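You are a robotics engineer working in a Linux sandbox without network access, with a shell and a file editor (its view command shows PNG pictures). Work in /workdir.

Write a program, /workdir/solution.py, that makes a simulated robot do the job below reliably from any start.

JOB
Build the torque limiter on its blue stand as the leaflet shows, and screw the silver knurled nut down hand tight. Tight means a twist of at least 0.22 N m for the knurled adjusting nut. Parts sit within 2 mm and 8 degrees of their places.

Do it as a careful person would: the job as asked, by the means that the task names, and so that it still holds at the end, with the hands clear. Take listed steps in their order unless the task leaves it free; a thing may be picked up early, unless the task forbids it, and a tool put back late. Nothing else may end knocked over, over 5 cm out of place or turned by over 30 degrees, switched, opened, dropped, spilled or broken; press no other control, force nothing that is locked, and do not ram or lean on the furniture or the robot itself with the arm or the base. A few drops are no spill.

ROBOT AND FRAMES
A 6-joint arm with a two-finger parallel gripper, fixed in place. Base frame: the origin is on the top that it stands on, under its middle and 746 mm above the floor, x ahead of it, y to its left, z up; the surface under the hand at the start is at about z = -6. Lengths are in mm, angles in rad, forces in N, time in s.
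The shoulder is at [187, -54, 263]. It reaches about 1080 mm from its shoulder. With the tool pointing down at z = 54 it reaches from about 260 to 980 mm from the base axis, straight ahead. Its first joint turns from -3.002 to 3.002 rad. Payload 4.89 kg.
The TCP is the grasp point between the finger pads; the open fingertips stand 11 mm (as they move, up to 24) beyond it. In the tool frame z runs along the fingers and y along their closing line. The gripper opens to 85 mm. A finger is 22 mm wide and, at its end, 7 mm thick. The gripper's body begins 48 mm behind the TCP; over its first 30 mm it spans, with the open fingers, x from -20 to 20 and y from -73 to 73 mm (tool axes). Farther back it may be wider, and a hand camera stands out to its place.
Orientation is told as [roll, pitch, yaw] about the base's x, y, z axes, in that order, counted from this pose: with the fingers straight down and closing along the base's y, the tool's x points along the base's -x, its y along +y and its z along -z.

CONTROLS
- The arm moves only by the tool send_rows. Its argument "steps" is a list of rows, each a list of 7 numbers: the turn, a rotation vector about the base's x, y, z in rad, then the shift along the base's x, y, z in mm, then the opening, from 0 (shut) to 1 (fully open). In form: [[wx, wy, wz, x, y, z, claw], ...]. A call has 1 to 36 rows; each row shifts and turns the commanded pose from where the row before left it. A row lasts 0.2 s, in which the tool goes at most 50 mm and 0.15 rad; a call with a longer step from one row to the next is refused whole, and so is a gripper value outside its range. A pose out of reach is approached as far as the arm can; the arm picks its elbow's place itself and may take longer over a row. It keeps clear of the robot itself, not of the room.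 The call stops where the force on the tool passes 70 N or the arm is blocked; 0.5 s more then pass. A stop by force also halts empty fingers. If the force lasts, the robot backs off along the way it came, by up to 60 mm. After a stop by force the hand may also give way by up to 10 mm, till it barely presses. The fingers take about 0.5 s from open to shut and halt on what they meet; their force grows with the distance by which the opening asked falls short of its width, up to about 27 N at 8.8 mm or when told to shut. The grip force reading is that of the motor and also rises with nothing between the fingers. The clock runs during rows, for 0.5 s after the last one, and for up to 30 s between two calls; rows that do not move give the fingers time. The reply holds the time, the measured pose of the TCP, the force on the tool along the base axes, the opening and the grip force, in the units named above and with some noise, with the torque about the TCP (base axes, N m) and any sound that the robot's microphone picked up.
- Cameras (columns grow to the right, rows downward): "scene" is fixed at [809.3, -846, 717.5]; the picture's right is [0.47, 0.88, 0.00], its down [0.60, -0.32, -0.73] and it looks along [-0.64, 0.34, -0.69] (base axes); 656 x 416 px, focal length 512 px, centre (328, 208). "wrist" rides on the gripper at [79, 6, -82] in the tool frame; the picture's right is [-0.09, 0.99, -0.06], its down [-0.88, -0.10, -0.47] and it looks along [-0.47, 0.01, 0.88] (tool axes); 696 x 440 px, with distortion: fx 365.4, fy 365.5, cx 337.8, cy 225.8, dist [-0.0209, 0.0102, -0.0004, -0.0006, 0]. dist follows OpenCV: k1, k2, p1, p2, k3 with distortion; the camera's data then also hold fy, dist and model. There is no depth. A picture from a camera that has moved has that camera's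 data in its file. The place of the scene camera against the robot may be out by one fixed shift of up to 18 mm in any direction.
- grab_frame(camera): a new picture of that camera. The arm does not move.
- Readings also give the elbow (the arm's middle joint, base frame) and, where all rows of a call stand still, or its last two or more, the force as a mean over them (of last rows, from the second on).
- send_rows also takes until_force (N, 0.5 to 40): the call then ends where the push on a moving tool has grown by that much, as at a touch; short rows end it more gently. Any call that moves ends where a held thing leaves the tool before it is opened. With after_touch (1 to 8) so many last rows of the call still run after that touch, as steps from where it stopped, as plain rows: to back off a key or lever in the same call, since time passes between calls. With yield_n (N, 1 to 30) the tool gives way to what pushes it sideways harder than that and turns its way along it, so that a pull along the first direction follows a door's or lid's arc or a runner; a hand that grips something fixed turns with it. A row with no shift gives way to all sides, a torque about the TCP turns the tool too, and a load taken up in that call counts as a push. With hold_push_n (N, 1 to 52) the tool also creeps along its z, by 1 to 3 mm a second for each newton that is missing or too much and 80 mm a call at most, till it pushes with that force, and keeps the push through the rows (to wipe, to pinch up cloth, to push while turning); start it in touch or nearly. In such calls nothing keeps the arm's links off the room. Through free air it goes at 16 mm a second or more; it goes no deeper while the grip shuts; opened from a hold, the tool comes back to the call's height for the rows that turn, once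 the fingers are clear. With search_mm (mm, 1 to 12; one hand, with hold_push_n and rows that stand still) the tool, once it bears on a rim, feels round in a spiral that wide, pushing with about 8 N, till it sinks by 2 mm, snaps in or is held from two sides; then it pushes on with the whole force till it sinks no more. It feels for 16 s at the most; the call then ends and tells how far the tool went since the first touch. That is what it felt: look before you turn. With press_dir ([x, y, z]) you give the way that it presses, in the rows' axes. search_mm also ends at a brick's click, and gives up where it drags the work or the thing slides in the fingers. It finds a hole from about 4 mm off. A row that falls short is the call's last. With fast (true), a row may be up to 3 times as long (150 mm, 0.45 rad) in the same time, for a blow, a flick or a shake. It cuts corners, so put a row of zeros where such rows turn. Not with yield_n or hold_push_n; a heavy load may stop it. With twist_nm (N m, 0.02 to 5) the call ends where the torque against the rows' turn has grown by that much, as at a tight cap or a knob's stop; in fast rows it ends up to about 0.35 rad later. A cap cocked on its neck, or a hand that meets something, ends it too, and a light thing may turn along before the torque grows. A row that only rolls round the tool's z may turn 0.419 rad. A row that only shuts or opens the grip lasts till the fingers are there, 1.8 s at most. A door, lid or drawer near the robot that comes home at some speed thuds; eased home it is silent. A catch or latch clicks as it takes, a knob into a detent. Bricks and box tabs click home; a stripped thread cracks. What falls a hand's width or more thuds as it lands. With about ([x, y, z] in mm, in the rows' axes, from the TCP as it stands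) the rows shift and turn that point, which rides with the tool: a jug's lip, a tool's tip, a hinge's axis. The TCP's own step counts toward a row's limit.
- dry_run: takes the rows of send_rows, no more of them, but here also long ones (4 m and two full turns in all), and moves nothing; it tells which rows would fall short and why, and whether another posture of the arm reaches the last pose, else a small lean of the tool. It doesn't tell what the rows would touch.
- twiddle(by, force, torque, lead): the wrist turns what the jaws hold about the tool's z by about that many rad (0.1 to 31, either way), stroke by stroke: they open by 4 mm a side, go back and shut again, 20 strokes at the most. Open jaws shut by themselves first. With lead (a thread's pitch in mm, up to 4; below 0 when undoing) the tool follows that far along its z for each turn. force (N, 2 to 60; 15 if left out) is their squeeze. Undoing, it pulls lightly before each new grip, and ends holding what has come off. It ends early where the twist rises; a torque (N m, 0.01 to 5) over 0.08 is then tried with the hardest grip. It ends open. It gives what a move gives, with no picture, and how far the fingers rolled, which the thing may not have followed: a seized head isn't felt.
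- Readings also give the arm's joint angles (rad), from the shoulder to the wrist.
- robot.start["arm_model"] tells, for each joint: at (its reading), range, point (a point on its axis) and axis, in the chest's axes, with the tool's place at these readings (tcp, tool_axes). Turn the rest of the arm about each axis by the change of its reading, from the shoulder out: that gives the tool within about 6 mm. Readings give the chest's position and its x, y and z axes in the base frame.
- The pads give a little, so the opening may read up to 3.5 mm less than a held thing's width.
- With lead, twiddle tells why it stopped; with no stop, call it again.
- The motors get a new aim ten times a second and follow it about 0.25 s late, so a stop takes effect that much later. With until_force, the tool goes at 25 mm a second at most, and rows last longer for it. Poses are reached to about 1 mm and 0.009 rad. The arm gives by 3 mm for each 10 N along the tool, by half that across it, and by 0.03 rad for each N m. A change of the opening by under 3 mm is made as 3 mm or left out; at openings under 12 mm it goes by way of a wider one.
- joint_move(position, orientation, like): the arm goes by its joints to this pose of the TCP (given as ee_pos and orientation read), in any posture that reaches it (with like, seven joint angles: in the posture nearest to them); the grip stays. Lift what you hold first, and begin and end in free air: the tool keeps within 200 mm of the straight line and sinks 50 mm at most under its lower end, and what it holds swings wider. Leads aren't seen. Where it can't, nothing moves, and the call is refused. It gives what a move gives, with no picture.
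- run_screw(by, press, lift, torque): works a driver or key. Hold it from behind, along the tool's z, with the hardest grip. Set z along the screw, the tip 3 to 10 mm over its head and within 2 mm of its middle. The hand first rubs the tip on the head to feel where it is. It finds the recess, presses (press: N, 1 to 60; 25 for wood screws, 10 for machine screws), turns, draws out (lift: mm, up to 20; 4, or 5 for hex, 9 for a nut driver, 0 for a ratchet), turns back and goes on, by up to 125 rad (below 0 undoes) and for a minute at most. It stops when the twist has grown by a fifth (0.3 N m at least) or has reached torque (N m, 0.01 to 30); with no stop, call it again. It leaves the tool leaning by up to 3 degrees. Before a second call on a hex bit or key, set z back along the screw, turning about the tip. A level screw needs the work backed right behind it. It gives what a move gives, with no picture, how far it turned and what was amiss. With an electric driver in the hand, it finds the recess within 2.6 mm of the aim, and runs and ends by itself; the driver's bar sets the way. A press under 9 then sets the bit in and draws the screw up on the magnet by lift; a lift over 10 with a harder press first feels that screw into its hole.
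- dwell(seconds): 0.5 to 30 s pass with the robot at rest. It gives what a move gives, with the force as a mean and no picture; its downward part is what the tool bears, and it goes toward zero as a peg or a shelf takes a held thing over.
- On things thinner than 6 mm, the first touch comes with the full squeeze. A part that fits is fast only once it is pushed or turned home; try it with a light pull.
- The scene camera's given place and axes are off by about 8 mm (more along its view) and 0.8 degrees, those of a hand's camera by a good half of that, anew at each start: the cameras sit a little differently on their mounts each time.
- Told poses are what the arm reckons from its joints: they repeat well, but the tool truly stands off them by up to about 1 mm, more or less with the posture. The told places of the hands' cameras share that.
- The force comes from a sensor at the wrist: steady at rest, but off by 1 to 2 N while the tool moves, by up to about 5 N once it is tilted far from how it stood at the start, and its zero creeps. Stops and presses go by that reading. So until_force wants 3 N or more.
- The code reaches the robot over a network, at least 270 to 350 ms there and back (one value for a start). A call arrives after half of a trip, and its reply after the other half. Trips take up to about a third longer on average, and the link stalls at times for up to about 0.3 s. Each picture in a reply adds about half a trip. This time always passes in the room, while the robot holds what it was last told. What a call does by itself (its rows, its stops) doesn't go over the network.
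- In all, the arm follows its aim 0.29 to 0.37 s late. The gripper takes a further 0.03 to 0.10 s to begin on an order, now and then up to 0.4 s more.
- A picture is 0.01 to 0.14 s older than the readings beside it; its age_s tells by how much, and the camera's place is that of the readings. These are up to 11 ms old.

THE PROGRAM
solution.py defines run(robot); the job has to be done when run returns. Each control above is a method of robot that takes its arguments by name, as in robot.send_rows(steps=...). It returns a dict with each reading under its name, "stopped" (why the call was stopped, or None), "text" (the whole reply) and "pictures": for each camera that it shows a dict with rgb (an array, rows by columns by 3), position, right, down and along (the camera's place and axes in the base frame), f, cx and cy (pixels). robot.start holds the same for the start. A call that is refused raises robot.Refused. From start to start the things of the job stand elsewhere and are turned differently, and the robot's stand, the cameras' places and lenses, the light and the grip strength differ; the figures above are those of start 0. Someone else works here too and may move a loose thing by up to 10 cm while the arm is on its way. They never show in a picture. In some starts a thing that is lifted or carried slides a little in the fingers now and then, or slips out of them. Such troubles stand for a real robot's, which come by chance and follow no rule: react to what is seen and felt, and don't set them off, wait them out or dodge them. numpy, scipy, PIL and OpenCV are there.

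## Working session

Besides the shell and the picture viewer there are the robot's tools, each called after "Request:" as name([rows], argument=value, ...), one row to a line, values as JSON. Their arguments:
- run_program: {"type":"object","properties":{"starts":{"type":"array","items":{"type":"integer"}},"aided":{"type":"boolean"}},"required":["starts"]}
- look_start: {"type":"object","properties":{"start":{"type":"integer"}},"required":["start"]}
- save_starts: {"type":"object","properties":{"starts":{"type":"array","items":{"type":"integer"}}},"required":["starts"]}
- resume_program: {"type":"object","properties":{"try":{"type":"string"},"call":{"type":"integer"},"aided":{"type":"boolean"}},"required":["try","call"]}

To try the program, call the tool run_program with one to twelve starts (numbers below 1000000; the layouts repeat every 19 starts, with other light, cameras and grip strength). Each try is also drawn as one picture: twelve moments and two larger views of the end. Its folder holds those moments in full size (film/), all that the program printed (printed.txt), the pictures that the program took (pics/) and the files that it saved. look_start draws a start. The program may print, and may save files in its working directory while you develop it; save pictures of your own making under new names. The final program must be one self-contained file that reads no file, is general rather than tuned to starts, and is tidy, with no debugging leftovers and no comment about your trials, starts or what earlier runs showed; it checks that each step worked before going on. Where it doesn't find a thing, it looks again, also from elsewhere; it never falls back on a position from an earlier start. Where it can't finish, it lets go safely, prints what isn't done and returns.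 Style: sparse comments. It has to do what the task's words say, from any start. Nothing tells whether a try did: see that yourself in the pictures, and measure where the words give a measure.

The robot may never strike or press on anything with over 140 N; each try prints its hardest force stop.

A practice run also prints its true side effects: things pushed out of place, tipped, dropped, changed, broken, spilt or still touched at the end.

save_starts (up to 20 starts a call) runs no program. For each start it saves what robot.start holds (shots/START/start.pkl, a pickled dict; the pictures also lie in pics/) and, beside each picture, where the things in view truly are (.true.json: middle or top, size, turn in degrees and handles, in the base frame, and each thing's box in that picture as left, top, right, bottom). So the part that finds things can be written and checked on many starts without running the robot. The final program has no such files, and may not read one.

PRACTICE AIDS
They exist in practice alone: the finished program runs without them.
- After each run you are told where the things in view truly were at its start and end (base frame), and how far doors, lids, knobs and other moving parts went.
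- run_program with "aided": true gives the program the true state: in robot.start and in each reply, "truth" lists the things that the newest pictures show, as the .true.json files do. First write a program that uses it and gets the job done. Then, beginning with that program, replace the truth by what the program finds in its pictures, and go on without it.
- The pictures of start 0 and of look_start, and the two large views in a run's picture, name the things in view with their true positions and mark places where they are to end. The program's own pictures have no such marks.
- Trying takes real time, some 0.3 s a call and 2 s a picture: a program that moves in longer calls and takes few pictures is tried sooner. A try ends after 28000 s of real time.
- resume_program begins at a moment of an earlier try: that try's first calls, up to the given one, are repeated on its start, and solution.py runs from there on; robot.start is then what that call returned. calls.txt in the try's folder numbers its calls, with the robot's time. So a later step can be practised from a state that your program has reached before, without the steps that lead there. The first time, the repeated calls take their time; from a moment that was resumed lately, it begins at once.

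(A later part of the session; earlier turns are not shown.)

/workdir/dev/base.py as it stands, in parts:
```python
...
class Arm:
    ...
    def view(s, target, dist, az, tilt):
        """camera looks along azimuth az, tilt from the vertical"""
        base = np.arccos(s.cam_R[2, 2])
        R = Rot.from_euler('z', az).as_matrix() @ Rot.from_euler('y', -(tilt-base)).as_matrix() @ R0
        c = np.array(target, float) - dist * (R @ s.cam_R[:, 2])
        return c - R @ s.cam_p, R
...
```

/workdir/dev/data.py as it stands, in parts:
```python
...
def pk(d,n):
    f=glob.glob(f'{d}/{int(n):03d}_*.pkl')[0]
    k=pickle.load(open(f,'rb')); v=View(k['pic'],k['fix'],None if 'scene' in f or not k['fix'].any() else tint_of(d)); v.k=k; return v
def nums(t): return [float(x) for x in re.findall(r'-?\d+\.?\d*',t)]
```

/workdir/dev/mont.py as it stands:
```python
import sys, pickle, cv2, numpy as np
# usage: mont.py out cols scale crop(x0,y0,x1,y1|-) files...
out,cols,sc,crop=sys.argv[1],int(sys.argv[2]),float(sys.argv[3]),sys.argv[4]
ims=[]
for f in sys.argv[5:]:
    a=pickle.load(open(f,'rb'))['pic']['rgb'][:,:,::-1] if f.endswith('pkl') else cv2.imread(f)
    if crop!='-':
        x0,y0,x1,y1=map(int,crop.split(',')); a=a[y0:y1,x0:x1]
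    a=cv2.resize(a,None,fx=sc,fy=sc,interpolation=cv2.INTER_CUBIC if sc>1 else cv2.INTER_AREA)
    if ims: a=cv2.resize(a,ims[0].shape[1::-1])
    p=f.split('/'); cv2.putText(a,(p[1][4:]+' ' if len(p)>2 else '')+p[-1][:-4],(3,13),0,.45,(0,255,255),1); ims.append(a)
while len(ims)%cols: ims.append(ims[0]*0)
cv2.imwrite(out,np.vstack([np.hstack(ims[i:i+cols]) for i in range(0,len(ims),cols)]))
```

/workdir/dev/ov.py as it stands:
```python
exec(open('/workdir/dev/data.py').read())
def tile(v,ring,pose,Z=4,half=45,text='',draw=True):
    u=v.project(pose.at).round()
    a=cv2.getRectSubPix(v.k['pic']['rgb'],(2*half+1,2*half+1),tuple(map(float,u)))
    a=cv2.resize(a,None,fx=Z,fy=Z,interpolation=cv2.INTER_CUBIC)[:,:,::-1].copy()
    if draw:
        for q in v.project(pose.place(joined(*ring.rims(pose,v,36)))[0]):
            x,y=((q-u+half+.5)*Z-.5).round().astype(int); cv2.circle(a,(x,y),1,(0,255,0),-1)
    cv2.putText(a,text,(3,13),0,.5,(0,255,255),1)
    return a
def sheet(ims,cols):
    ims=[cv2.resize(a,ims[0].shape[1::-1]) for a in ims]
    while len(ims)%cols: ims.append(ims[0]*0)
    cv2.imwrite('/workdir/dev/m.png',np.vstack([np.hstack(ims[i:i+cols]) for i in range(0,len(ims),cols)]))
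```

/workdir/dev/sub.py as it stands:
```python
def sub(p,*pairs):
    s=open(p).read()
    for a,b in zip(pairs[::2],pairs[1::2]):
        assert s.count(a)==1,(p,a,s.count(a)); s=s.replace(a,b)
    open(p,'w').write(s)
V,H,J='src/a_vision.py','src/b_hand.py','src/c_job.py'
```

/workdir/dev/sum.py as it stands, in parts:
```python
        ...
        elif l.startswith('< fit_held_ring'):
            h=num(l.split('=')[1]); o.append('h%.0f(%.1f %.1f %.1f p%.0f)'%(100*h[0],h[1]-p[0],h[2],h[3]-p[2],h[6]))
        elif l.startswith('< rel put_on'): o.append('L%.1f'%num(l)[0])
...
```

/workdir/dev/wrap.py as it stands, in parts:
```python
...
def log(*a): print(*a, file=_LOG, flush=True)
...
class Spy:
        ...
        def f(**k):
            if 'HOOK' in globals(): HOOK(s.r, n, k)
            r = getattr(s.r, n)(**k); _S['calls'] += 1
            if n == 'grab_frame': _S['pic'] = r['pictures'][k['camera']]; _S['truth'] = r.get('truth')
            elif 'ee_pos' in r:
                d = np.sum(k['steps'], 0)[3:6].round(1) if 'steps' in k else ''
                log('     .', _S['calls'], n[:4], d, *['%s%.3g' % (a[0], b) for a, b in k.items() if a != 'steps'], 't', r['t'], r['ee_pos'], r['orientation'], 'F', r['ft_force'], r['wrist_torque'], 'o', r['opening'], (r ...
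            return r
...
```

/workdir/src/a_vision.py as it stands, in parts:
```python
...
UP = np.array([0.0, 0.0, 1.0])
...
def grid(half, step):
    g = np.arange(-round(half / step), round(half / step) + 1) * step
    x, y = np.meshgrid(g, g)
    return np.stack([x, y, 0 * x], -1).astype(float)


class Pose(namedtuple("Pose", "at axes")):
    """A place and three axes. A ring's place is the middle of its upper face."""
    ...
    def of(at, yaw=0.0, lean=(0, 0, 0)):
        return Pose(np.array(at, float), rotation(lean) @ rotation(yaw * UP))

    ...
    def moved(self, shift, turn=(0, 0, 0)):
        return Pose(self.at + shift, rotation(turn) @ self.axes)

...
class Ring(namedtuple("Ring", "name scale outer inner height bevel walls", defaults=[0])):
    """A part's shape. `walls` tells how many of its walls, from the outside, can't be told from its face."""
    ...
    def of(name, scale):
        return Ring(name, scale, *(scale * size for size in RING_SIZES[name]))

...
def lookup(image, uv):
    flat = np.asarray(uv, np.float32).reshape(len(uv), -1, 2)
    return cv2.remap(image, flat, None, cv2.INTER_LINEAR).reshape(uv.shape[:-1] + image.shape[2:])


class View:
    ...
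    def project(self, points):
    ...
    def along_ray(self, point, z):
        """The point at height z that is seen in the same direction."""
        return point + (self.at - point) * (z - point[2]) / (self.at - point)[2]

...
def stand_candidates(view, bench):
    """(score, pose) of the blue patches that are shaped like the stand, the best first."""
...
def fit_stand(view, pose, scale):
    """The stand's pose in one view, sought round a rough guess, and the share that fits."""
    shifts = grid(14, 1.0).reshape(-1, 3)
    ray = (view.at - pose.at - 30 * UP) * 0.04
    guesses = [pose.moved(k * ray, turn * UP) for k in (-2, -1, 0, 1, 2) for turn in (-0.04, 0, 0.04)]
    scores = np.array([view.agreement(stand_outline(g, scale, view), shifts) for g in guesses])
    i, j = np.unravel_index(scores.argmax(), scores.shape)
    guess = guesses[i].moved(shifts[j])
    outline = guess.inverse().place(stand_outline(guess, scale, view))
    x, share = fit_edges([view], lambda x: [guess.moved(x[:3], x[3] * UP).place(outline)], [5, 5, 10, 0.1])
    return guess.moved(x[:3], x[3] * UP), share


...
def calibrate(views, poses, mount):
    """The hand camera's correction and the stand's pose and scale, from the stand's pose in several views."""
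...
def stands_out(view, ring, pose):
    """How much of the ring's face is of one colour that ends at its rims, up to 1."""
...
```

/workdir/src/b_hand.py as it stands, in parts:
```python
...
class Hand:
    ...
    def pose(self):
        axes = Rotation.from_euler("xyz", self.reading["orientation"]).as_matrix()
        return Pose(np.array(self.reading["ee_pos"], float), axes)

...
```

Request:
run_program(starts=[132,1937,143,144,134,135,137,138,145,146,148,149])

```text
start 132: the program ran to its end; ended at 10 s after 5 calls; force stops 0; side effects: none; picture: runs/016_start132/film.png
truly, at the start (base frame, mm): limiter stand middle [69.0, 882.0, 36.0], turned 18.0 degrees; friction lining middle [186.0, 674.0, 23.0], turned -88.0 degrees; bronze centre bush middle [185.0, 584.0, 23.0], turned -73.0 degrees; plate sprocket middle [97.0, 676.0, 24.0], turned 71.0 degrees; friction lining middle [94.0, 585.0, 23.0], turned -83.0 degrees; pressure plate middle [8.0, 677.0, 24.0], turned 125.0 degrees; knurled adjusting nut middle [271.0, 663.0, 5.0], turned -63.0 degrees; lid middle [-160.0, 222.0, 138.0], turned 107.0 degrees; bench oil can middle [-160.0, 222.0, 71.0], turned 107.0 degrees; wooden mallet middle [-57.0, 377.0, 26.0], turned -172.0 degrees
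truly, at the end (base frame, mm): limiter stand middle [69.0, 882.0, 36.0], turned 18.0 degrees; friction lining middle [186.0, 674.0, 23.0], turned -88.0 degrees; bronze centre bush middle [185.0, 584.0, 23.0], turned -73.0 degrees; plate sprocket middle [97.0, 676.0, 24.0], turned 71.0 degrees; friction lining middle [94.0, 585.0, 23.0], turned -83.0 degrees; pressure plate middle [8.0, 677.0, 24.0], turned 125.0 degrees; knurled adjusting nut middle [271.0, 663.0, 5.0], turned -63.0 degrees; lid middle [-160.0, 222.0, 138.0], turned 107.0 degrees; parts board middle [96.0, 630.0, 10.0], turned 89.0 degrees
       ^^^^^^^^^^^^^^^^^^^^^^^^^^^^^^^^^^^^^^^^^^^^^^^^^^^^^
  File "solution.py", line 1135, in f
    log('     .', _S['calls'], n[:4], d, *['%s%.3g' % (a[0], b) for a, b in k.items() if a != 'steps'], 't', r['t'], r['ee_pos'], r['orientation'], 'F', r['ft_force'], r['wrist_torque'], 'o', r['opening'], (r['stopped'] or '').replace('stopped in ', '').replace('the force on the tool', 'F')[:38], r.get('fingers rolled', ''), *[l for l in r['text'].split('\n') if 'sound' in l or 'heard' in l])
                                           ~~~~~~~~~^~~~~~~~~~~
TypeError: must be real number, not list

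start 1937: the program ran to its end; ended at 594 s after 247 calls; force stops 0; side effects: none; picture: runs/016_start1937/film.png
truly, at the start (base frame, mm): limiter stand middle [69.0, 882.0, 36.0], turned 18.0 degrees; friction lining middle [186.0, 674.0, 23.0], turned -88.0 degrees; bronze centre bush middle [185.0, 584.0, 23.0], turned -73.0 degrees; plate sprocket middle [97.0, 676.0, 24.0], turned 71.0 degrees; friction lining middle [94.0, 585.0, 23.0], turned -83.0 degrees; pressure plate middle [8.0, 677.0, 24.0], turned 125.0 degrees; knurled adjusting nut middle [271.0, 663.0, 5.0], turned -63.0 degrees; lid middle [-160.0, 222.0, 138.0], turned 107.0 degrees; wooden mallet middle [-57.0, 377.0, 26.0], turned -172.0 degrees; bench oil can middle [-160.0, 222.0, 71.0], turned 107.0 degrees; limiter leaflet middle [-183.0, 699.0, 129.0], turned 95.0 degrees; parts board middle [96.0, 630.0, 10.0], turned 89.0 degrees
truly, at the end (base frame, mm): limiter stand middle [69.0, 881.0, 36.0], turned 18.0 degrees; plate sprocket middle [69.0, 882.0, 53.0], turned 66.0 degrees; friction lining middle [69.0, 882.0, 58.0], turned -81.0 degrees; pressure plate middle [69.0, 882.0, 63.0], turned -162.0 degrees; knurled adjusting nut middle [69.0, 881.0, 74.0], turned -21.0 degrees; coupling stand middle [76.0, 1059.0, 45.0], turned 94.0 degrees; parts board middle [96.0, 630.0, 10.0], turned 89.0 degrees; limiter leaflet middle [-183.0, 699.0, 129.0], turned 95.0 degrees; upper coupling hub middle [66.0, 1218.0, 26.0], turned 94.0 degrees; new spider middle [151.0, 1225.0, 17.0], turned 94.0 degrees; coupling leaflet middle [-221.0, 1162.0, 129.0], turned 94.0 degrees; parts board middle [105.0, 1267.0, 7.0], turned 94.0 degrees; scrap tray middle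 [-59.0, 1254.0, 8.0], turned 94.0 degrees
The torque limiter is built and its nut is tight.

start 143: the program ran to its end; ended at 588 s after 239 calls; force stops 0; side effects: none; picture: runs/016_start143/film.png
truly, at the start (base frame, mm): limiter stand middle [494.0, -107.0, 35.0], turned 158.0 degrees; friction lining middle [633.0, -37.0, 22.0], turned 39.0 degrees; bronze centre bush middle [701.0, 14.0, 23.0], turned 39.0 degrees; plate sprocket middle [684.0, -104.0, 23.0], turned -128.0 degrees; friction lining middle [734.0, -173.0, 22.0], turned 42.0 degrees; pressure plate middle [751.0, -53.0, 23.0], turned 70.0 degrees; knurled adjusting nut middle [617.0, -268.0, 5.0], turned 13.0 degrees
truly, at the end (base frame, mm): limiter stand middle [493.0, -106.0, 35.0], turned 159.0 degrees; friction lining middle [493.0, -106.0, 55.0], turned 12.0 degrees; plate sprocket middle [494.0, -106.0, 51.0], turned -146.0 degrees; pressure plate middle [493.0, -106.0, 60.0], turned -22.0 degrees; knurled adjusting nut middle [493.0, -106.0, 70.0], turned 99.0 degrees; coupling stand middle [302.0, -219.0, 46.0], turned -168.0 degrees; parts board middle [714.0, -75.0, 10.0], turned -149.0 degrees; limiter leaflet middle [703.0, -418.0, 131.0], turned -169.0 degrees
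The torque limiter is built and its nut is tight.

start 144: the program ran to its end; ended at 592 s after 254 calls; force stops 0; side effects: none; picture: runs/016_start144/film.png
truly, at the start (base frame, mm): limiter stand middle [571.0, -236.0, 35.0], turned 67.0 degrees; friction lining middle [719.0, -135.0, 21.0], turned 16.0 degrees; bronze centre bush middle [808.0, -131.0, 22.0], turned 0.0 degrees; plate sprocket middle [721.0, -222.0, 22.0], turned 172.0 degrees; friction lining middle [724.0, -315.0, 21.0], turned 156.0 degrees; pressure plate middle [811.0, -220.0, 22.0], turned 19.0 degrees; knurled adjusting nut middle [909.0, -219.0, 3.0], turned 101.0 degrees; coupling leaflet middle [259.0, -571.0, 130.0], turned -174.0 degrees; upper coupling hub middle [193.0, -285.0, 26.0], turned -174.0 degrees; coupling stand middle [374.0, -281.0, 44.0], turned 176.0 degrees; scrap tray middle [161.0, -412.0, 8.0], turned -174.0 degrees; new spider middle [184.0, -202.0, 15.0], turned -174.0 degrees; parts board middle [144.0, -248.0, 5.0], turned -174.0 degrees; cracked spider middle [90.0, -204.0, 15.0], turned -174.0 degrees
truly, at the end (base frame, mm): limiter stand middle [570.0, -236.0, 35.0], turned 67.0 degrees; friction lining middle [571.0, -236.0, 57.0], turned 7.0 degrees; plate sprocket middle [571.0, -236.0, 52.0], turned 165.0 degrees; pressure plate middle [571.0, -236.0, 62.0], turned 67.0 degrees; knurled adjusting nut middle [570.0, -236.0, 73.0], turned -77.0 degrees; coupling stand middle [374.0, -281.0, 44.0], turned 176.0 degrees; parts board middle [766.0, -219.0, 9.0], turned 177.0 degrees; limiter leaflet middle [731.0, -494.0, 130.0], turned -173.0 degrees; upper coupling hub middle [193.0, -285.0, 26.0], turned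 -174.0 degrees; new spider middle [184.0, -202.0, 15.0], turned -174.0 degrees
The torque limiter is built and its nut is tight.

start 134: the program ran to its end; ended at 611 s after 249 calls; force stops 0; side effects: none; picture: runs/016_start134/film.png
truly, at the start (base frame, mm): limiter stand middle [548.0, -229.0, 38.0], turned -133.0 degrees; friction lining middle [724.0, -195.0, 24.0], turned -15.0 degrees; bronze centre bush middle [820.0, -188.0, 25.0], turned -4.0 degrees; plate sprocket middle [731.0, -291.0, 25.0], turned -177.0 degrees; friction lining middle [826.0, -283.0, 24.0], turned 25.0 degrees; pressure plate middle [739.0, -388.0, 25.0], turned 53.0 degrees; knurled adjusting nut middle [863.0, -425.0, 18.0], turned 145.0 degrees; coupling stand middle [388.0, -332.0, 47.0], turned 136.0 degrees
truly, at the end (base frame, mm): limiter stand middle [548.0, -229.0, 38.0], turned -133.0 degrees; friction lining middle [548.0, -229.0, 62.0], turned -20.0 degrees; plate sprocket middle [548.0, -229.0, 57.0], turned -178.0 degrees; pressure plate middle [548.0, -229.0, 68.0], turned 47.0 degrees; knurled adjusting nut middle [548.0, -229.0, 79.0], turned -120.0 degrees; coupling stand middle [388.0, -332.0, 47.0], turned 136.0 degrees; parts board middle [779.0, -287.0, 11.0], turned -176.0 degrees; new spider middle [200.0, -217.0, 18.0], turned 176.0 degrees; upper coupling hub middle [193.0, -307.0, 25.0], turned 176.0 degrees; limiter leaflet middle [673.0, -603.0, 136.0], turned 176.0 degrees; parts board middle [149.0, -258.0, 7.0], turned 176.0 degrees
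The torque limiter is built and its nut is tight.

start 135: the program ran to its end; ended at 610 s after 261 calls; force stops 0; side effects: none; picture: runs/016_start135/film.png
truly, at the start (base frame, mm): limiter stand middle [722.0, -441.0, 34.0], turned 37.0 degrees; friction lining middle [633.0, -296.0, 20.0], turned 173.0 degrees; bronze centre bush middle [451.0, -394.0, 21.0], turned 136.0 degrees; plate sprocket middle [580.0, -370.0, 22.0], turned -19.0 degrees; friction lining middle [505.0, -317.0, 20.0], turned 128.0 degrees; pressure plate middle [529.0, -448.0, 22.0], turned -29.0 degrees; knurled adjusting nut middle [502.0, -515.0, 2.0], turned -49.0 degrees; wooden mallet middle [473.0, -29.0, 25.0], turned 64.0 degrees; bench oil can middle [362.0, 130.0, 74.0], turned -66.0 degrees; limiter leaflet middle [780.0, -145.0, 132.0], turned -33.0 degrees
truly, at the end (base frame, mm): limiter stand middle [722.0, -441.0, 34.0], turned 37.0 degrees; plate sprocket middle [722.0, -441.0, 52.0], turned -12.0 degrees; friction lining middle [722.0, -442.0, 58.0], turned 134.0 degrees; pressure plate middle [722.0, -442.0, 63.0], turned 38.0 degrees; knurled adjusting nut middle [722.0, -441.0, 74.0], turned -105.0 degrees; coupling stand middle [869.0, -598.0, 43.0], turned 6.0 degrees; parts board middle [536.0, -344.0, 8.0], turned -31.0 degrees; limiter leaflet middle [780.0, -145.0, 132.0], turned -33.0 degrees; upper coupling hub middle [1049.0, -665.0, 22.0], turned -33.0 degrees; new spider middle [1005.0, -733.0, 13.0], turned -33.0 degrees
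The nut has to be taken again: it isn't between the fingers
The torque limiter is built and its nut is tight.

start 137: the program ran to its end; ended at 101 s after 52 calls; force stops 0; side effects: none; picture: runs/016_start137/film.png
truly, at the start (base frame, mm): limiter stand middle [434.0, -263.0, 42.0], turned -99.0 degrees; friction lining middle [665.0, -261.0, 28.0], turned -165.0 degrees; bronze centre bush middle [761.0, -270.0, 29.0], turned 158.0 degrees; plate sprocket middle [656.0, -355.0, 29.0], turned -25.0 degrees; friction lining middle [644.0, -452.0, 28.0], turned 0.0 degrees; pressure plate middle [751.0, -365.0, 29.0], turned -144.0 degrees; knurled adjusting nut middle [773.0, -492.0, 21.0], turned -150.0 degrees; coupling stand middle [255.0, -346.0, 50.0], turned -172.0 degrees; limiter leaflet middle [580.0, -619.0, 126.0], turned 176.0 degrees; coupling leaflet middle [111.0, -573.0, 126.0], turned 175.0 degrees; parts board middle [703.0, -361.0, 14.0], turned 174.0 degrees
truly, at the end (base frame, mm): limiter stand middle [434.0, -263.0, 42.0], turned -99.0 degrees; friction lining middle [665.0, -261.0, 28.0], turned -165.0 degrees; bronze centre bush middle [761.0, -270.0, 29.0], turned 158.0 degrees; plate sprocket middle [656.0, -355.0, 29.0], turned -25.0 degrees; friction lining middle [644.0, -452.0, 28.0], turned 0.0 degrees; pressure plate middle [751.0, -365.0, 29.0], turned -144.0 degrees; knurled adjusting nut middle [773.0, -492.0, 21.0], turned -150.0 degrees; coupling stand middle [255.0, -346.0, 50.0], turned -172.0 degrees; parts board middle [703.0, -361.0, 14.0], turned 174.0 degrees; upper coupling hub middle [56.0, -281.0, 29.0], turned 174.0 degrees; limiter leaflet middle [580.0, -619.0,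 126.0], turned 176.0 degrees; new spider middle [64.0, -202.0, 19.0], turned 174.0 degrees; scrap tray middle [45.0, -399.0, 13.0], turned 175.0 degrees; coupling leaflet middle [111.0, -573.0, 126.0], turned 175.0 degrees; parts board middle [18.0, -237.0, 9.0], turned 174.0 degrees
The stand has to be measured again: the pictures of the stand don't agree
The stand has to be measured again: the pictures of the stand don't agree
The stand has to be measured again: the pictures of the stand don't agree
The stand has to be measured again: the pictures of the stand don't agree
Not finished: the stand couldn't be measured. Still to be fitted: lining, bush, sprocket, lining, plate, nut.

start 138: the program ran to its end; ended at 587 s after 231 calls; force stops 0; side effects: none; picture: runs/016_start138/film.png
truly, at the start (base frame, mm): limiter stand middle [871.0, -78.0, 33.0], turned -160.0 degrees; friction lining middle [710.0, 31.0, 20.0], turned 180.0 degrees; bronze centre bush middle [619.0, -135.0, 21.0], turned -164.0 degrees; plate sprocket middle [708.0, -55.0, 21.0], turned 167.0 degrees; friction lining middle [623.0, -51.0, 20.0], turned -170.0 degrees; pressure plate middle [703.0, -139.0, 21.0], turned 21.0 degrees; knurled adjusting nut middle [893.0, -190.0, 3.0], turned -145.0 degrees; lid middle [211.0, 236.0, 153.0], turned 39.0 degrees; bench oil can middle [211.0, 236.0, 79.0], turned 39.0 degrees; wooden mallet middle [466.0, 164.0, 24.0], turned 78.0 degrees; limiter leaflet middle [764.0, 195.0, 120.0], turned -8.0 degrees
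truly, at the end (base frame, mm): limiter stand middle [870.0, -78.0, 33.0], turned -160.0 degrees; friction lining middle [870.0, -78.0, 54.0], turned 160.0 degrees; plate sprocket middle [870.0, -79.0, 49.0], turned 148.0 degrees; pressure plate middle [870.0, -78.0, 58.0], turned 21.0 degrees; knurled adjusting nut middle [870.0, -78.0, 69.0], turned 30.0 degrees; coupling stand middle [1071.0, -106.0, 47.0], turned -17.0 degrees; parts board middle [638.0, -70.0, 9.0], turned 15.0 degrees; limiter leaflet middle [764.0, 195.0, 120.0], turned -8.0 degrees; upper coupling hub middle [1258.0, -142.0, 24.0], turned -5.0 degrees; new spider middle [1251.0, -222.0, 15.0], turned -5.0 degrees
The torque limiter is built and its nut is tight.

start 145: the program ran to its end; ended at 598 s after 240 calls; force stops 0; side effects: none; picture: runs/016_start145/film.png
truly, at the start (base frame, mm): limiter stand middle [471.0, -107.0, 31.0], turned -40.0 degrees; friction lining middle [672.0, -191.0, 18.0], turned 170.0 degrees; bronze centre bush middle [767.0, -22.0, 19.0], turned 171.0 degrees; plate sprocket middle [676.0, -106.0, 19.0], turned 18.0 degrees; friction lining middle [764.0, -110.0, 18.0], turned 175.0 degrees; pressure plate middle [680.0, -19.0, 19.0], turned -149.0 degrees; knurled adjusting nut middle [546.0, -317.0, 1.0], turned 96.0 degrees; parts board middle [720.0, -107.0, 6.0], turned 178.0 degrees; coupling stand middle [298.0, -268.0, 44.0], turned 175.0 degrees; limiter leaflet middle [664.0, -461.0, 122.0], turned -168.0 degrees
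truly, at the end (base frame, mm): limiter stand middle [470.0, -106.0, 31.0], turned -40.0 degrees; friction lining middle [469.0, -107.0, 53.0], turned 157.0 degrees; plate sprocket middle [470.0, -107.0, 48.0], turned 0.0 degrees; pressure plate middle [469.0, -107.0, 58.0], turned 140.0 degrees; knurled adjusting nut middle [470.0, -106.0, 68.0], turned 26.0 degrees; coupling stand middle [298.0, -268.0, 44.0], turned 175.0 degrees; parts board middle [725.0, -106.0, 6.0], turned -178.0 degrees; limiter leaflet middle [664.0, -461.0, 122.0], turned -168.0 degrees; new spider middle [103.0, -198.0, 13.0], turned -171.0 degrees; upper coupling hub middle [117.0, -282.0, 22.0], turned -171.0 degrees
The torque limiter is built and its nut is tight.

start 146: the program ran to its end; ended at 575 s after 237 calls; force stops 0; side effects: none; picture: runs/016_start146/film.png
truly, at the start (base frame, mm): limiter stand middle [542.0, -157.0, 38.0], turned -26.0 degrees; friction lining middle [692.0, -31.0, 24.0], turned 14.0 degrees; bronze centre bush middle [787.0, -7.0, 25.0], turned -163.0 degrees; plate sprocket middle [716.0, -123.0, 25.0], turned -161.0 degrees; friction lining middle [809.0, -101.0, 24.0], turned 7.0 degrees; pressure plate middle [738.0, -221.0, 25.0], turned 52.0 degrees; knurled adjusting nut middle [828.0, 18.0, 17.0], turned 90.0 degrees
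truly, at the end (base frame, mm): limiter stand middle [541.0, -157.0, 38.0], turned -26.0 degrees; friction lining middle [541.0, -158.0, 63.0], turned -2.0 degrees; plate sprocket middle [541.0, -157.0, 57.0], turned -172.0 degrees; pressure plate middle [541.0, -157.0, 68.0], turned -26.0 degrees; knurled adjusting nut middle [541.0, -157.0, 80.0], turned 65.0 degrees; coupling stand middle [340.0, -197.0, 44.0], turned -172.0 degrees; parts board middle [763.0, -112.0, 10.0], turned -166.0 degrees; limiter leaflet middle [721.0, -401.0, 134.0], turned -169.0 degrees; upper coupling hub middle [180.0, -235.0, 24.0], turned -168.0 degrees; new spider middle [165.0, -158.0, 15.0], turned -168.0 degrees
The sprocket has to be taken again: stopped in row 11: the held thing left the tool; the commanded pose is now the measured one
The torque limiter is built and its nut is tight.

start 148: the program ran to its end; ended at 583 s after 257 calls; force stops 0; side effects: none; picture: runs/016_start148/film.png
truly, at the start (base frame, mm): limiter stand middle [206.0, 429.0, 33.0], turned 31.0 degrees; friction lining middle [60.0, 544.0, 20.0], turned 125.0 degrees; bronze centre bush middle [36.0, 631.0, 21.0], turned 118.0 degrees; plate sprocket middle [146.0, 567.0, 21.0], turned 84.0 degrees; friction lining middle [234.0, 587.0, 20.0], turned -69.0 degrees; pressure plate middle [123.0, 654.0, 21.0], turned 154.0 degrees; knurled adjusting nut middle [74.0, 738.0, 2.0], turned 22.0 degrees; coupling leaflet middle [541.0, 165.0, 129.0], turned -78.0 degrees; limiter leaflet middle [420.0, 626.0, 129.0], turned -79.0 degrees; coupling stand middle [254.0, 270.0, 42.0], turned -65.0 degrees
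truly, at the end (base frame, mm): limiter stand middle [153.0, 406.0, 33.0], turned 41.0 degrees; friction lining middle [153.0, 406.0, 56.0], turned 112.0 degrees; plate sprocket middle [154.0, 407.0, 51.0], turned 80.0 degrees; pressure plate middle [153.0, 406.0, 61.0], turned -139.0 degrees; knurled adjusting nut middle [153.0, 406.0, 72.0], turned -11.0 degrees; coupling stand middle [254.0, 270.0, 42.0], turned -65.0 degrees; parts board middle [134.0, 609.0, 7.0], turned -77.0 degrees; limiter leaflet middle [420.0, 626.0, 129.0], turned -79.0 degrees; upper coupling hub middle [265.0, 73.0, 25.0], turned -78.0 degrees; new spider middle [177.0, 54.0, 15.0], turned -78.0 degrees; parts board middle [231.0, 16.0, 4.0], turned -78.0 degrees
The stand has to be measured again: the pictures of the stand don't agree
The torque limiter is built and its nut is tight.

start 149: the program ran to its end; ended at 621 s after 242 calls; force stops 0; side effects: none; picture: runs/016_start149/film.png
truly, at the start (base frame, mm): limiter stand middle [767.0, -417.0, 39.0], turned 70.0 degrees; friction lining middle [546.0, -378.0, 25.0], turned -28.0 degrees; bronze centre bush middle [485.0, -307.0, 26.0], turned -59.0 degrees; plate sprocket middle [619.0, -316.0, 26.0], turned -45.0 degrees; friction lining middle [690.0, -251.0, 25.0], turned 115.0 degrees; pressure plate middle [558.0, -244.0, 26.0], turned -7.0 degrees; knurled adjusting nut middle [481.0, -384.0, 16.0], turned -173.0 degrees; parts board middle [588.0, -280.0, 12.0], turned -49.0 degrees
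truly, at the end (base frame, mm): limiter stand middle [767.0, -417.0, 39.0], turned 70.0 degrees; plate sprocket middle [767.0, -417.0, 58.0], turned -47.0 degrees; friction lining middle [767.0, -416.0, 63.0], turned 112.0 degrees; pressure plate middle [766.0, -417.0, 68.0], turned 70.0 degrees; knurled adjusting nut middle [767.0, -417.0, 80.0], turned -173.0 degrees; coupling stand middle [895.0, -560.0, 45.0], turned -39.0 degrees; parts board middle [587.0, -281.0, 12.0], turned -51.0 degrees; limiter leaflet middle [828.0, -113.0, 135.0], turned -43.0 degrees; coupling leaflet middle [1172.0, -434.0, 135.0], turned -43.0 degrees; parts board middle [1003.0, -732.0, 8.0], turned -43.0 degrees; scrap tray middle [1116.0, -611.0, 9.0], turned -43.0 degrees
The torque limiter is built and its nut is tight.
```

```bash
cd /workdir && sed -i "s/for a, b in k.items() if a != 'steps'/for a, b in k.items() if not isinstance(b, list)/" dev/wrap.py; sed -i "s/o.append('h%.0f(%.1f %.1f %.1f p%.0f)'%(100\*h\[0\],h\[1\]-p\[0\],h\[2\],h\[3\]-p\[2\],h\[6\]))/o.append('h%.0f'%(100*h[0])+('(%.1f %.1f %.1f p%.0f)'%(h[1]-p[0],h[2],h[3]-p[2],h[6]) if max(abs(h[1]-p[0]),abs(h[3]-p[2]),abs(h[6]))>2 else ''))/" dev/sum.py; python3 dev/sum.py 016 | cut -c1-400; grep '< calibrate' runs/016_start137/log.txt | head -1; python3 dev/mont.py dev/m.png 3 0.6 - runs/016_start137/00[3-7]_*.pkl
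```

```text
132 L18 CRASH 8s
134 L1 cal1.06,0.99 | lin i 89 h92 L1.2 E-0.5 | bus i 73 h95 L0.6 E-0.9 | spr i 87 h84 L0.6 E-0.6 | lin i 91 h93 L3.1 E-0.4 | pla i 84 h81 L0.2 E-0.1 | nut i 100 h88 L7.0 tw tw tw! E-0.1 669s
135 L2 cal1.04,1.00 | lin i 85 h96 L2.8 E0.2 | bus i 93 h92 L1.1 E-0.4 | spr i 82 h72 L-0.2 E0.1 | lin i 81 h94 L3.7 E0.0 | pla i 88 h87 L1.2 E-0.1 | nut i 97 !!close_on:"it isn't between the fingers") i 100 h74 L4.9 tw tw tw! E-0.1 661s
137 L4 cal1.17,0.36 !!measure_stand:"the pictures of the stand don't agree") SPOT cal1.17,0.35 !!measure_stand:"the pictures of the stand don't agree") SPOT cal1.11,0.52 !!measure_stand:"the pictures of the stand don't agree") SPOT cal1.13,0.48 !!measure_stand:"the pictures of the stand don't agree") !!prepare:"the stand couldn't be measured") 79s
138 L5 cal0.94,0.93 | lin i 88 h94 L2.9 E0.2 | bus i 88 h92 L1.2 E-1.0 | spr i 63 h70 L-1.3 E-0.1 | lin i 88 h95 L3.1 E0.0 | pla i 87 h88 L0.2 E-0.2 | nut i i 99 h78 L4.9 tw tw tw! E-0.1 697s
143 L10 cal0.92,0.97 | lin i 93 S[0.6, -0.0, -0.1, 0.2] h93 L0.6 E-0.2 | bus i 67 S[0.65, 0.0, -0.1, 0.2] h93 L0.3 E-0.8 | spr i 83 S[0.71, 0.2, 0.1, -0.3] h86 L0.0 E-0.7 | lin i 91 S[0.65, 0.1, 0.3, 0.0] h93 L2.5 E-0.2 | pla i 84 S[0.69, 0.1, 0.3, -0.2] h81 L-0.3 E-0.5 | nut i 100 S[0.69, 0.3, 0.2, -0.2] h90 L5.1 tw tw tw! E-0.0 705s
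144 L11 cal0.99,0.96 | lin i 93 h89 L1.5 E-0.5 | bus i 83 h92 L1.0 E-1.0 | spr i 91 h82 L0.4 E-0.6 | lin i 92 h89 L3.2 E-0.5 | pla i 92 h83 L0.4 E-0.5 | nut i 100 h89 L5.5 tw tw tw! E-0.4 671s
145 L12 cal0.96,0.95 | lin i 92 h94 L2.1 E-0.0 | bus i 80 h90 L0.6 E-0.8 | spr i 87 h74(-1.3 0.7 4.4 p-0) L0.4 E-0.3 | lin i 87 h95 L3.3 E-0.2 | pla i 91 h85 L1.0 E-0.4 | nut i 100 h87 L4.8 tw tw tw! E-0.2 681s
146 L13 cal1.07,0.98 | lin i 91 h90 L0.3 E-0.7 | bus i 76 h92 L-0.5 E-1.1 | spr i 93 h84 !!put_on:'row 11: the held thing left the tool E-0.5 | lin i 95 h91 L4.0 E-0.4 | pla i 88 h83 L-0.5 E-0.6 | nut i 100 h83 L7.0 tw tw tw! E-0.3 614s
148 L15 cal0.98,0.39 !!measure_stand:"the pictures of the stand don't agree") SPOT cal1.00,0.96 | lin i 90 h90 L1.4 E-0.2 | bus i 81 h92 L0.3 E-0.7 | spr i 86 h84(-0.7 0.6 7.3 p-0) L0.0 E-0.4 | lin i 91 h91 L1.1 E-0.2 | pla i 86 h81(0.2 0.6 4.8 p-0) L12.4 E0.0 | nut i 96 h83 L5.0 tw tw! E-0.3 610s
149 L16 cal1.06,0.97 | lin i 86 h93 L2.3 E-0.0 | bus i 93 h91 L1.0 E-0.7 | spr i 85 h71 L-1.3 E-0.1 | lin i 91 h92 L3.9 E-0.1 | pla i 86 h89 L0.9 E-0.1 | nut i 100 T25 h58(-0.2 -0.5 -1.5 p-14) L5.9 tw tw tw! E-0.2 629s
1937 L18 cal1.00,0.97 | lin i 93 h95 L1.4 E-0.1 | bus i 92 h95 L0.8 E-0.8 | spr i 86 h83 L-0.6 E-0.2 | lin i 91 h95 L2.5 E-0.2 | pla i 92 h87 L-2.0 E-0.2 | nut i 99 h90 L3.9 tw tw! E-0.1 658s
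< calibrate [V3, V4, V5, V6, V7] [P([ 423.7 -259.2   34. ] y80.9 l[0. 0.]), P([ 423.8 -259.8   27.9] y81.1 l[0. 0.]), P([ 443.6 -259.     4.6] y81.2 l[0. 0.]), P([ 438.1 -275.4    1.6] y81.0 l[0. 0.]), P([ 421.4 -272.1   -5.6] y81.2 l[0. 0.])] = [[  8.53 -21.61 -10.14  -0.05  -0.02   0.02], P([ 434.8 -264.9  -17.3] y79.7 l[0. 0.]), 1.17, 0.36]
```

View /workdir/dev/m.png

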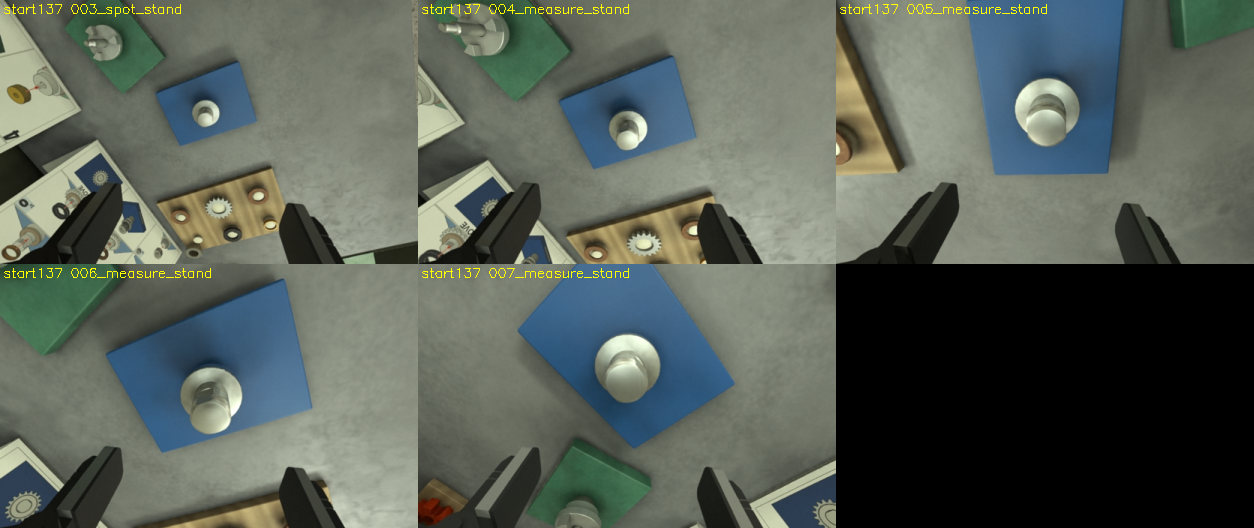

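```bash
cd /workdir && python3 - <<'E'
exec(open('dev/sub.py').read())
sub(V,'''    shifts = grid(14, 1.0).reshape(-1, 3)
    ray = (view.at - pose.at - 30 * UP) * 0.04
    guesses = [pose.moved(k * ray, turn * UP) for k in (-2, -1, 0, 1, 2) for turn in (-0.04, 0, 0.04)]
''','''    shifts = grid(20, 1.0).reshape(-1, 3)
    ray = (view.at - pose.at - 30 * UP) * 0.025
    guesses = [pose.moved(k * ray, turn * UP) for k in range(-7, 8) for turn in (-0.03, 0, 0.03)]
''')
E
cat > dev/t15.py <<'E'
exec(open('/workdir/dev/ov.py').read())
for d in sorted(glob.glob('runs/01[126]_*')):
    fs=sorted(glob.glob(d+'/*_measure_stand.pkl'))
    if not fs or '132' in d: continue
    n=int(fs[-1].split('/')[-1][:3]); vs=[pk(d,i) for i in range(n-4,n+1)]; t=time.time()
    p,_=fit_stand(vs[0],stand_candidates(vs[0],-5)[0][1],1.); g=Pose(vs[0].along_ray(p.at,-5),p.axes)
    F=[fit_stand(v,g,1.) for v in vs]
    fix,st,sc,sh=calibrate(vs,[f[0] for f in F],Pose(*vs[0].k['mount']))
    print(d[-3:],'%.2f/%.2f/%.2f'%(min(f[1] for f in F),sc,sh),end='; ')
print(time.time()-t)
T=[]
for d,name in (('016_start138','sprocket'),('012_start117','sprocket'),('016_start143','bush'),('016_start134','bush')):
    d='runs/'+d; l=[l for l in open(d+'/log.txt') if l.startswith('< fit_lying_ring') and name in l][-1]; x=nums(l)
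    for n in x[:2]:
        v=pk(d,n); r=Ring.of(name,v.k['scale']); p=Pose.of(x[3:6],np.radians(x[6])); h=75 if name=='sprocket' else 45
        T.append(tile(v,r,p,Z=150/h,half=h,text=f'{d[-3:]} m{x[2]} so{stands_out(v,r,p):.2f}'))
sheet(T,4)
E
python3 dev/t15.py
```

```text
100 0.98/0.93/0.99; 107 0.98/0.96/0.98; 108 0.95/1.07/0.95; 110 0.79/1.00/0.95; 111 0.91/1.05/0.96; t96 0.89/1.07/0.97; t97 0.97/1.04/0.99; t99 0.88/1.06/0.95; 114 0.81/1.01/0.97; 117 0.83/1.06/0.96; 120 0.99/1.03/1.00; 121 0.94/0.96/0.97; 122 0.79/1.02/0.98; 123 0.92/1.00/0.98; 124 0.92/0.93/0.95; 125 0.98/0.99/0.99; 128 0.96/1.05/0.98; 130 0.84/1.06/0.99; 131 0.95/0.93/0.98; 134 0.94/1.06/0.99; 135 0.86/1.04/1.00; 137 0.93/1.07/0.96; 138 0.86/0.94/0.93; 143 0.90/0.92/0.97; 144 0.95/0.99/0.96; 145 0.93/0.96/0.94; 146 0.80/1.07/0.98; 148 0.91/1.00/0.97; 149 0.96/1.06/0.97; 937 0.92/1.00/0.97; 4.197734594345093
```

View /workdir/dev/m.png

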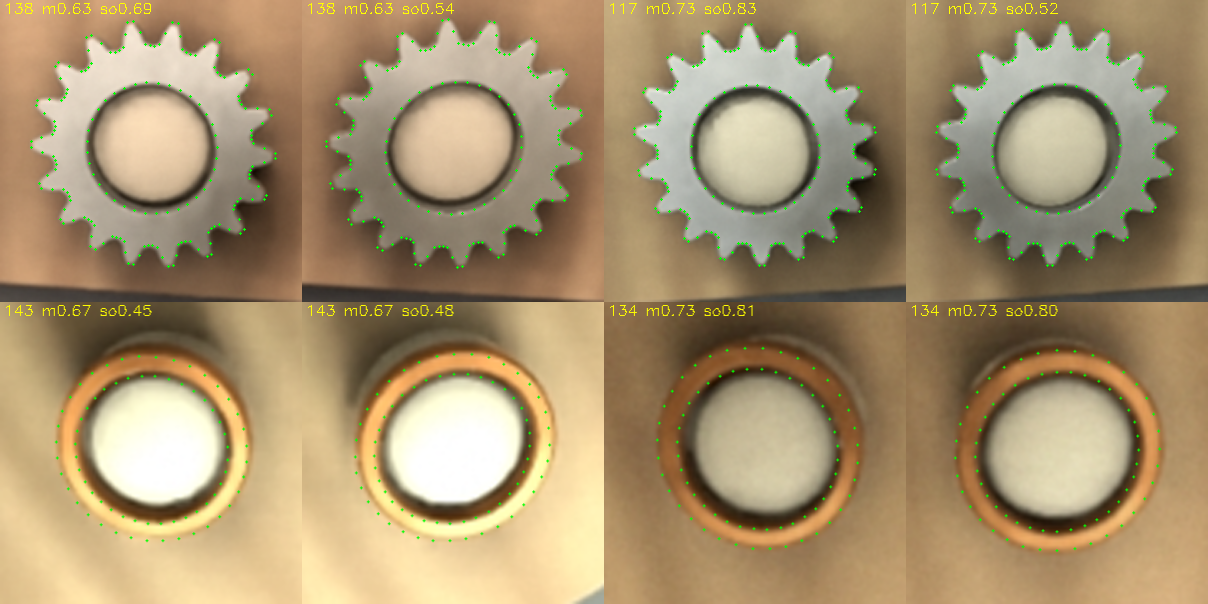

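```bash
cd /workdir && cat > dev/t16.py <<'E'
exec(open('/workdir/dev/ov.py').read())
d=sys.argv[1]; c=np.array([float(sys.argv[2]),float(sys.argv[3]),8]); T=[]
fs=sorted(glob.glob(d+'/*_find*.pkl')); seen=None
for f in fs:
    n=int(f.split('/')[-1][:3])
    if seen!=f.split('_')[-1]:
        v=pk(d,n); a=lookup(v.image,v.project(c+grid(180,1.0))).astype(np.uint8)[::-1,:,::-1].copy(); cv2.putText(a,f.split('/')[-1],(3,13),0,.5,(0,255,255),1); T.append(a)
    seen=f.split('_')[-1]
sheet(T,3)
E
python3 dev/t16.py runs/016_start138 665 -53; grep -A12 '> close_on  plate' runs/016_start138/log.txt | cut -c1-170
```

```text
> close_on  plate P([ 702.  -139.3   37.3] y-12.2 l[0. 0.]) #155
     . 156 send [ -0.1   0.  -58. ] u8 t 329.2 [702.0, -139.4, 60.2] [0.0, -0.002, -0.215] F [-0.9, 0.8, 1.2] [-0.1, -0.13, -0.02] o 51.3  
     . 157 send [  0.    0.  -22.9] u5 t 332.6 [702.2, -139.6, 37.5] [0.0, -0.002, -0.215] F [-0.4, 0.2, 1.4] [-0.02, -0.06, -0.02] o 51.3  
     . 158 send [0. 0. 0.] t 334.3 [702.1, -139.7, 37.7] [-0.002, -0.002, -0.215] F [0.0, 0.2, 1.7] [-0.11, 0.03, 0.01] o 40.7  
     . 159 send [0. 0. 8.] t 341.6 [701.6, -139.2, 43.3] [0.002, 0.004, -0.215] F [0.1, 1.0, 0.2] [-0.13, 0.0, -0.02] o 40.7  
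     . 160 send [ 0.  0. 14.] t 343.5 [701.8, -139.4, 57.3] [0.002, 0.004, -0.215] F [-0.2, 0.9, 0.1] [-0.12, -0.04, -0.01] o 40.7  
< pick = P([ -0.2   0.  -14.6] y35.2 l[0.  0.1])
> carry  plate P([ -0.2   0.  -14.6] y35.2 l[0.  0.1]) #160
> check_stand  #160
     . 161 send [ 0.   0.  65.5] t 344.9 [701.8, -139.5, 122.8] [0.002, 0.004, -0.215] F [-0.4, 0.2, -0.5] [-0.03, -0.07, -0.03] o 40.7  
     . 162 send [216.   60.3   0.2] t 347.6 [918.4, -78.9, 123.1] [0.003, 0.0, -0.096] F [-0.6, 0.3, 0.3] [-0.04, -0.09, -0.01] o 40.7  
< rel stand 0.99 [-0.4 -0.1] 0.1
< follow_stand V36 P([870.2 -79.1  -5. ] y20.5 l[0. 0.]) = [0.99, P([869.8 -79.3  -5. ] y20.7 l[0. 0.])]
```

View /workdir/dev/m.png

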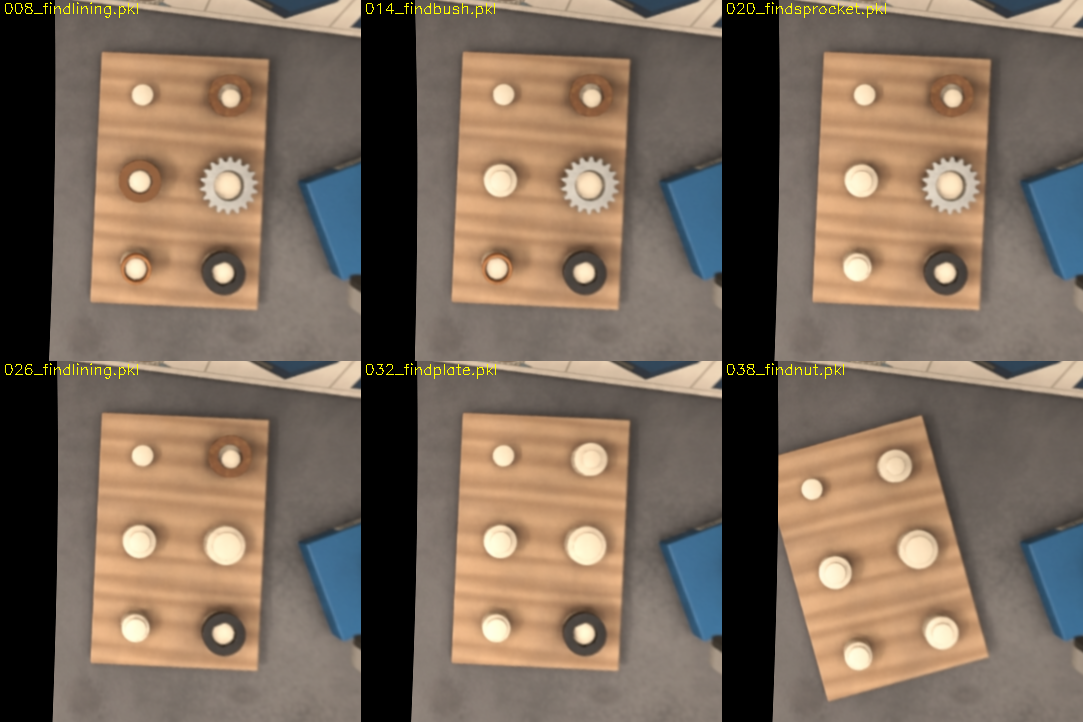

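```bash
cd /workdir && cat > dev/x1.py <<'E'
import numpy as np
def state(robot, r, tag):
    g = robot.grab_frame(camera='scene')
    t = {x['name']: x for x in sorted(g['truth'] if isinstance(g['truth'], list) else g['truth']['things'], key=lambda x: max(x['size']))}
    b, p = t['parts board'], t.get('pressure plate', {})
    print(tag, r['ee_pos'][2], 'F', r['ft_force'], r['wrist_torque'], 'board', b['centre'], b['yaw'], b['tilt'], 'plate', p.get('centre'), p.get('yaw'))
def rows(robot, L, **k):
    o = (robot.start['opening'] - 13.5) / 85
    for i in range(0, len(L), 36): r = robot.send_rows(steps=[[0, 0, float(a), 0, 0, float(z), o] for a, z in L[i:i + 36]], **k)
    return r
E
cat dev/x1.py - > solution.py <<'E'
def run(robot):
    state(robot, rows(robot, [(0, 0)] * 3), 'start')
    for i in range(8):
        state(robot, rows(robot, [(0, .5)] * 3 + [(0, 0)] * 3), i)
E
```

```text
(no output)
```

Request:
resume_program(try="016_start138", call=158, aided=true)

```text
start 138: the program ran to its end; ended at 357 s after 18 calls; force stops 0; side effects: tl plate is still touched; picture: runs/017_start138/film.png
truly, at the start (base frame, mm): limiter stand middle [871.0, -78.0, 33.0], turned -160.0 degrees; friction lining middle [710.0, 31.0, 20.0], turned 180.0 degrees; bronze centre bush middle [619.0, -135.0, 21.0], turned -164.0 degrees; plate sprocket middle [708.0, -55.0, 21.0], turned 167.0 degrees; friction lining middle [623.0, -51.0, 20.0], turned -170.0 degrees; pressure plate middle [703.0, -139.0, 21.0], turned 21.0 degrees; knurled adjusting nut middle [893.0, -190.0, 3.0], turned -145.0 degrees; lid middle [211.0, 236.0, 153.0], turned 39.0 degrees; bench oil can middle [211.0, 236.0, 79.0], turned 39.0 degrees; wooden mallet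 middle [466.0, 164.0, 24.0], turned 78.0 degrees; limiter leaflet middle [764.0, 195.0, 120.0], turned -8.0 degrees
truly, at the end (base frame, mm): limiter stand middle [871.0, -78.0, 33.0], turned -160.0 degrees; pressure plate middle [703.0, -139.0, 33.0], turned 25.0 degrees; knurled adjusting nut middle [893.0, -190.0, 3.0], turned -145.0 degrees; parts board middle [665.0, -53.0, 9.0], turned -3.0 degrees; limiter leaflet middle [764.0, 195.0, 120.0], turned -8.0 degrees; coupling stand middle [1071.0, -106.0, 47.0], turned -17.0 degrees; wooden mallet middle [466.0, 164.0, 24.0], turned 78.0 degrees
start 37.9 F [0.1, 0.1, 1.3] [-0.1, 0.03, 0.02] board [665.0, -53.0, 9.0] -3.0 0 plate [703.0, -139.0, 21.0] 25.0
0 38.1 F [0.1, 0.9, -1.5] [-0.08, 0.04, 0.02] board [665.0, -53.0, 9.0] -3.0 0 plate [703.0, -139.0, 21.0] 25.0
1 39.3 F [0.3, 0.3, -1.0] [-0.07, 0.04, 0.02] board [665.0, -53.0, 9.0] -3.0 0 plate [703.0, -139.0, 23.0] 25.0
2 40.9 F [0.3, 0.3, -0.7] [-0.04, 0.04, 0.01] board [665.0, -53.0, 10.0] -3.0 1 plate [703.0, -139.0, 24.0] 25.0
3 43.2 F [-0.3, 0.4, -0.4] [-0.04, -0.06, -0.03] board [665.0, -53.0, 9.0] -3.0 0 plate [703.0, -139.0, 27.0] 24.0
4 44.8 F [-0.1, 0.6, -0.2] [-0.08, -0.03, -0.03] board [665.0, -53.0, 9.0] -3.0 0 plate [703.0, -139.0, 28.0] 25.0
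5 46.1 F [-0.8, 0.8, 0.8] [-0.1, -0.13, -0.02] board [665.0, -53.0, 9.0] -3.0 0 plate [703.0, -139.0, 30.0] 25.0
6 47.8 F [-0.7, 0.7, 0.0] [-0.09, -0.11, -0.02] board [665.0, -53.0, 9.0] -3.0 0 plate [703.0, -139.0, 31.0] 25.0
7 49.1 F [-0.5, -0.2, -0.5] [0.04, -0.09, -0.01] board [665.0, -53.0, 9.0] -3.0 0 plate [702.0, -139.0, 33.0] 25.0
```

```bash
cd /workdir && ls runs | tr '\n' ' ' | cut -c1-600; echo; for d in runs/006_start17 runs/007_start17 runs/007_start0; do echo $d; ls $d | grep -v pkl | tr '\n' ' '; [ -f $d/log.txt ] && grep -A14 'plan_grasp  plate' $d/log.txt | head -15 | tail -9 | cut -c1-200; done
```

```text
002_start0 003_start0 005_start0 005_start1 005_start10 005_start13 005_start14 005_start16 005_start17 005_start2 005_start4 005_start6 006_start17 007_start0 007_start17 008_start0 008_start17 009_start100 009_start101 009_start105 009_start107 009_start108 009_start109 009_start110 009_start111 009_start113 009_start96 009_start97 009_start99 010_start105 011_start100 011_start107 011_start108 011_start110 011_start111 011_start96 011_start97 011_start99 012_start114 012_start117 012_start120 012_start121 012_start122 012_start123 012_start124 012_start125 012_start128 012_start130 012_star

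runs/006_start17
calls.txt film film.png pics printed.txt servo.pk solution.py runs/007_start17
calls.txt film film.png log.txt pics printed.txt solution.py runs/007_start0
calls.txt film film.png log.txt pics printed.txt solution.py 
```

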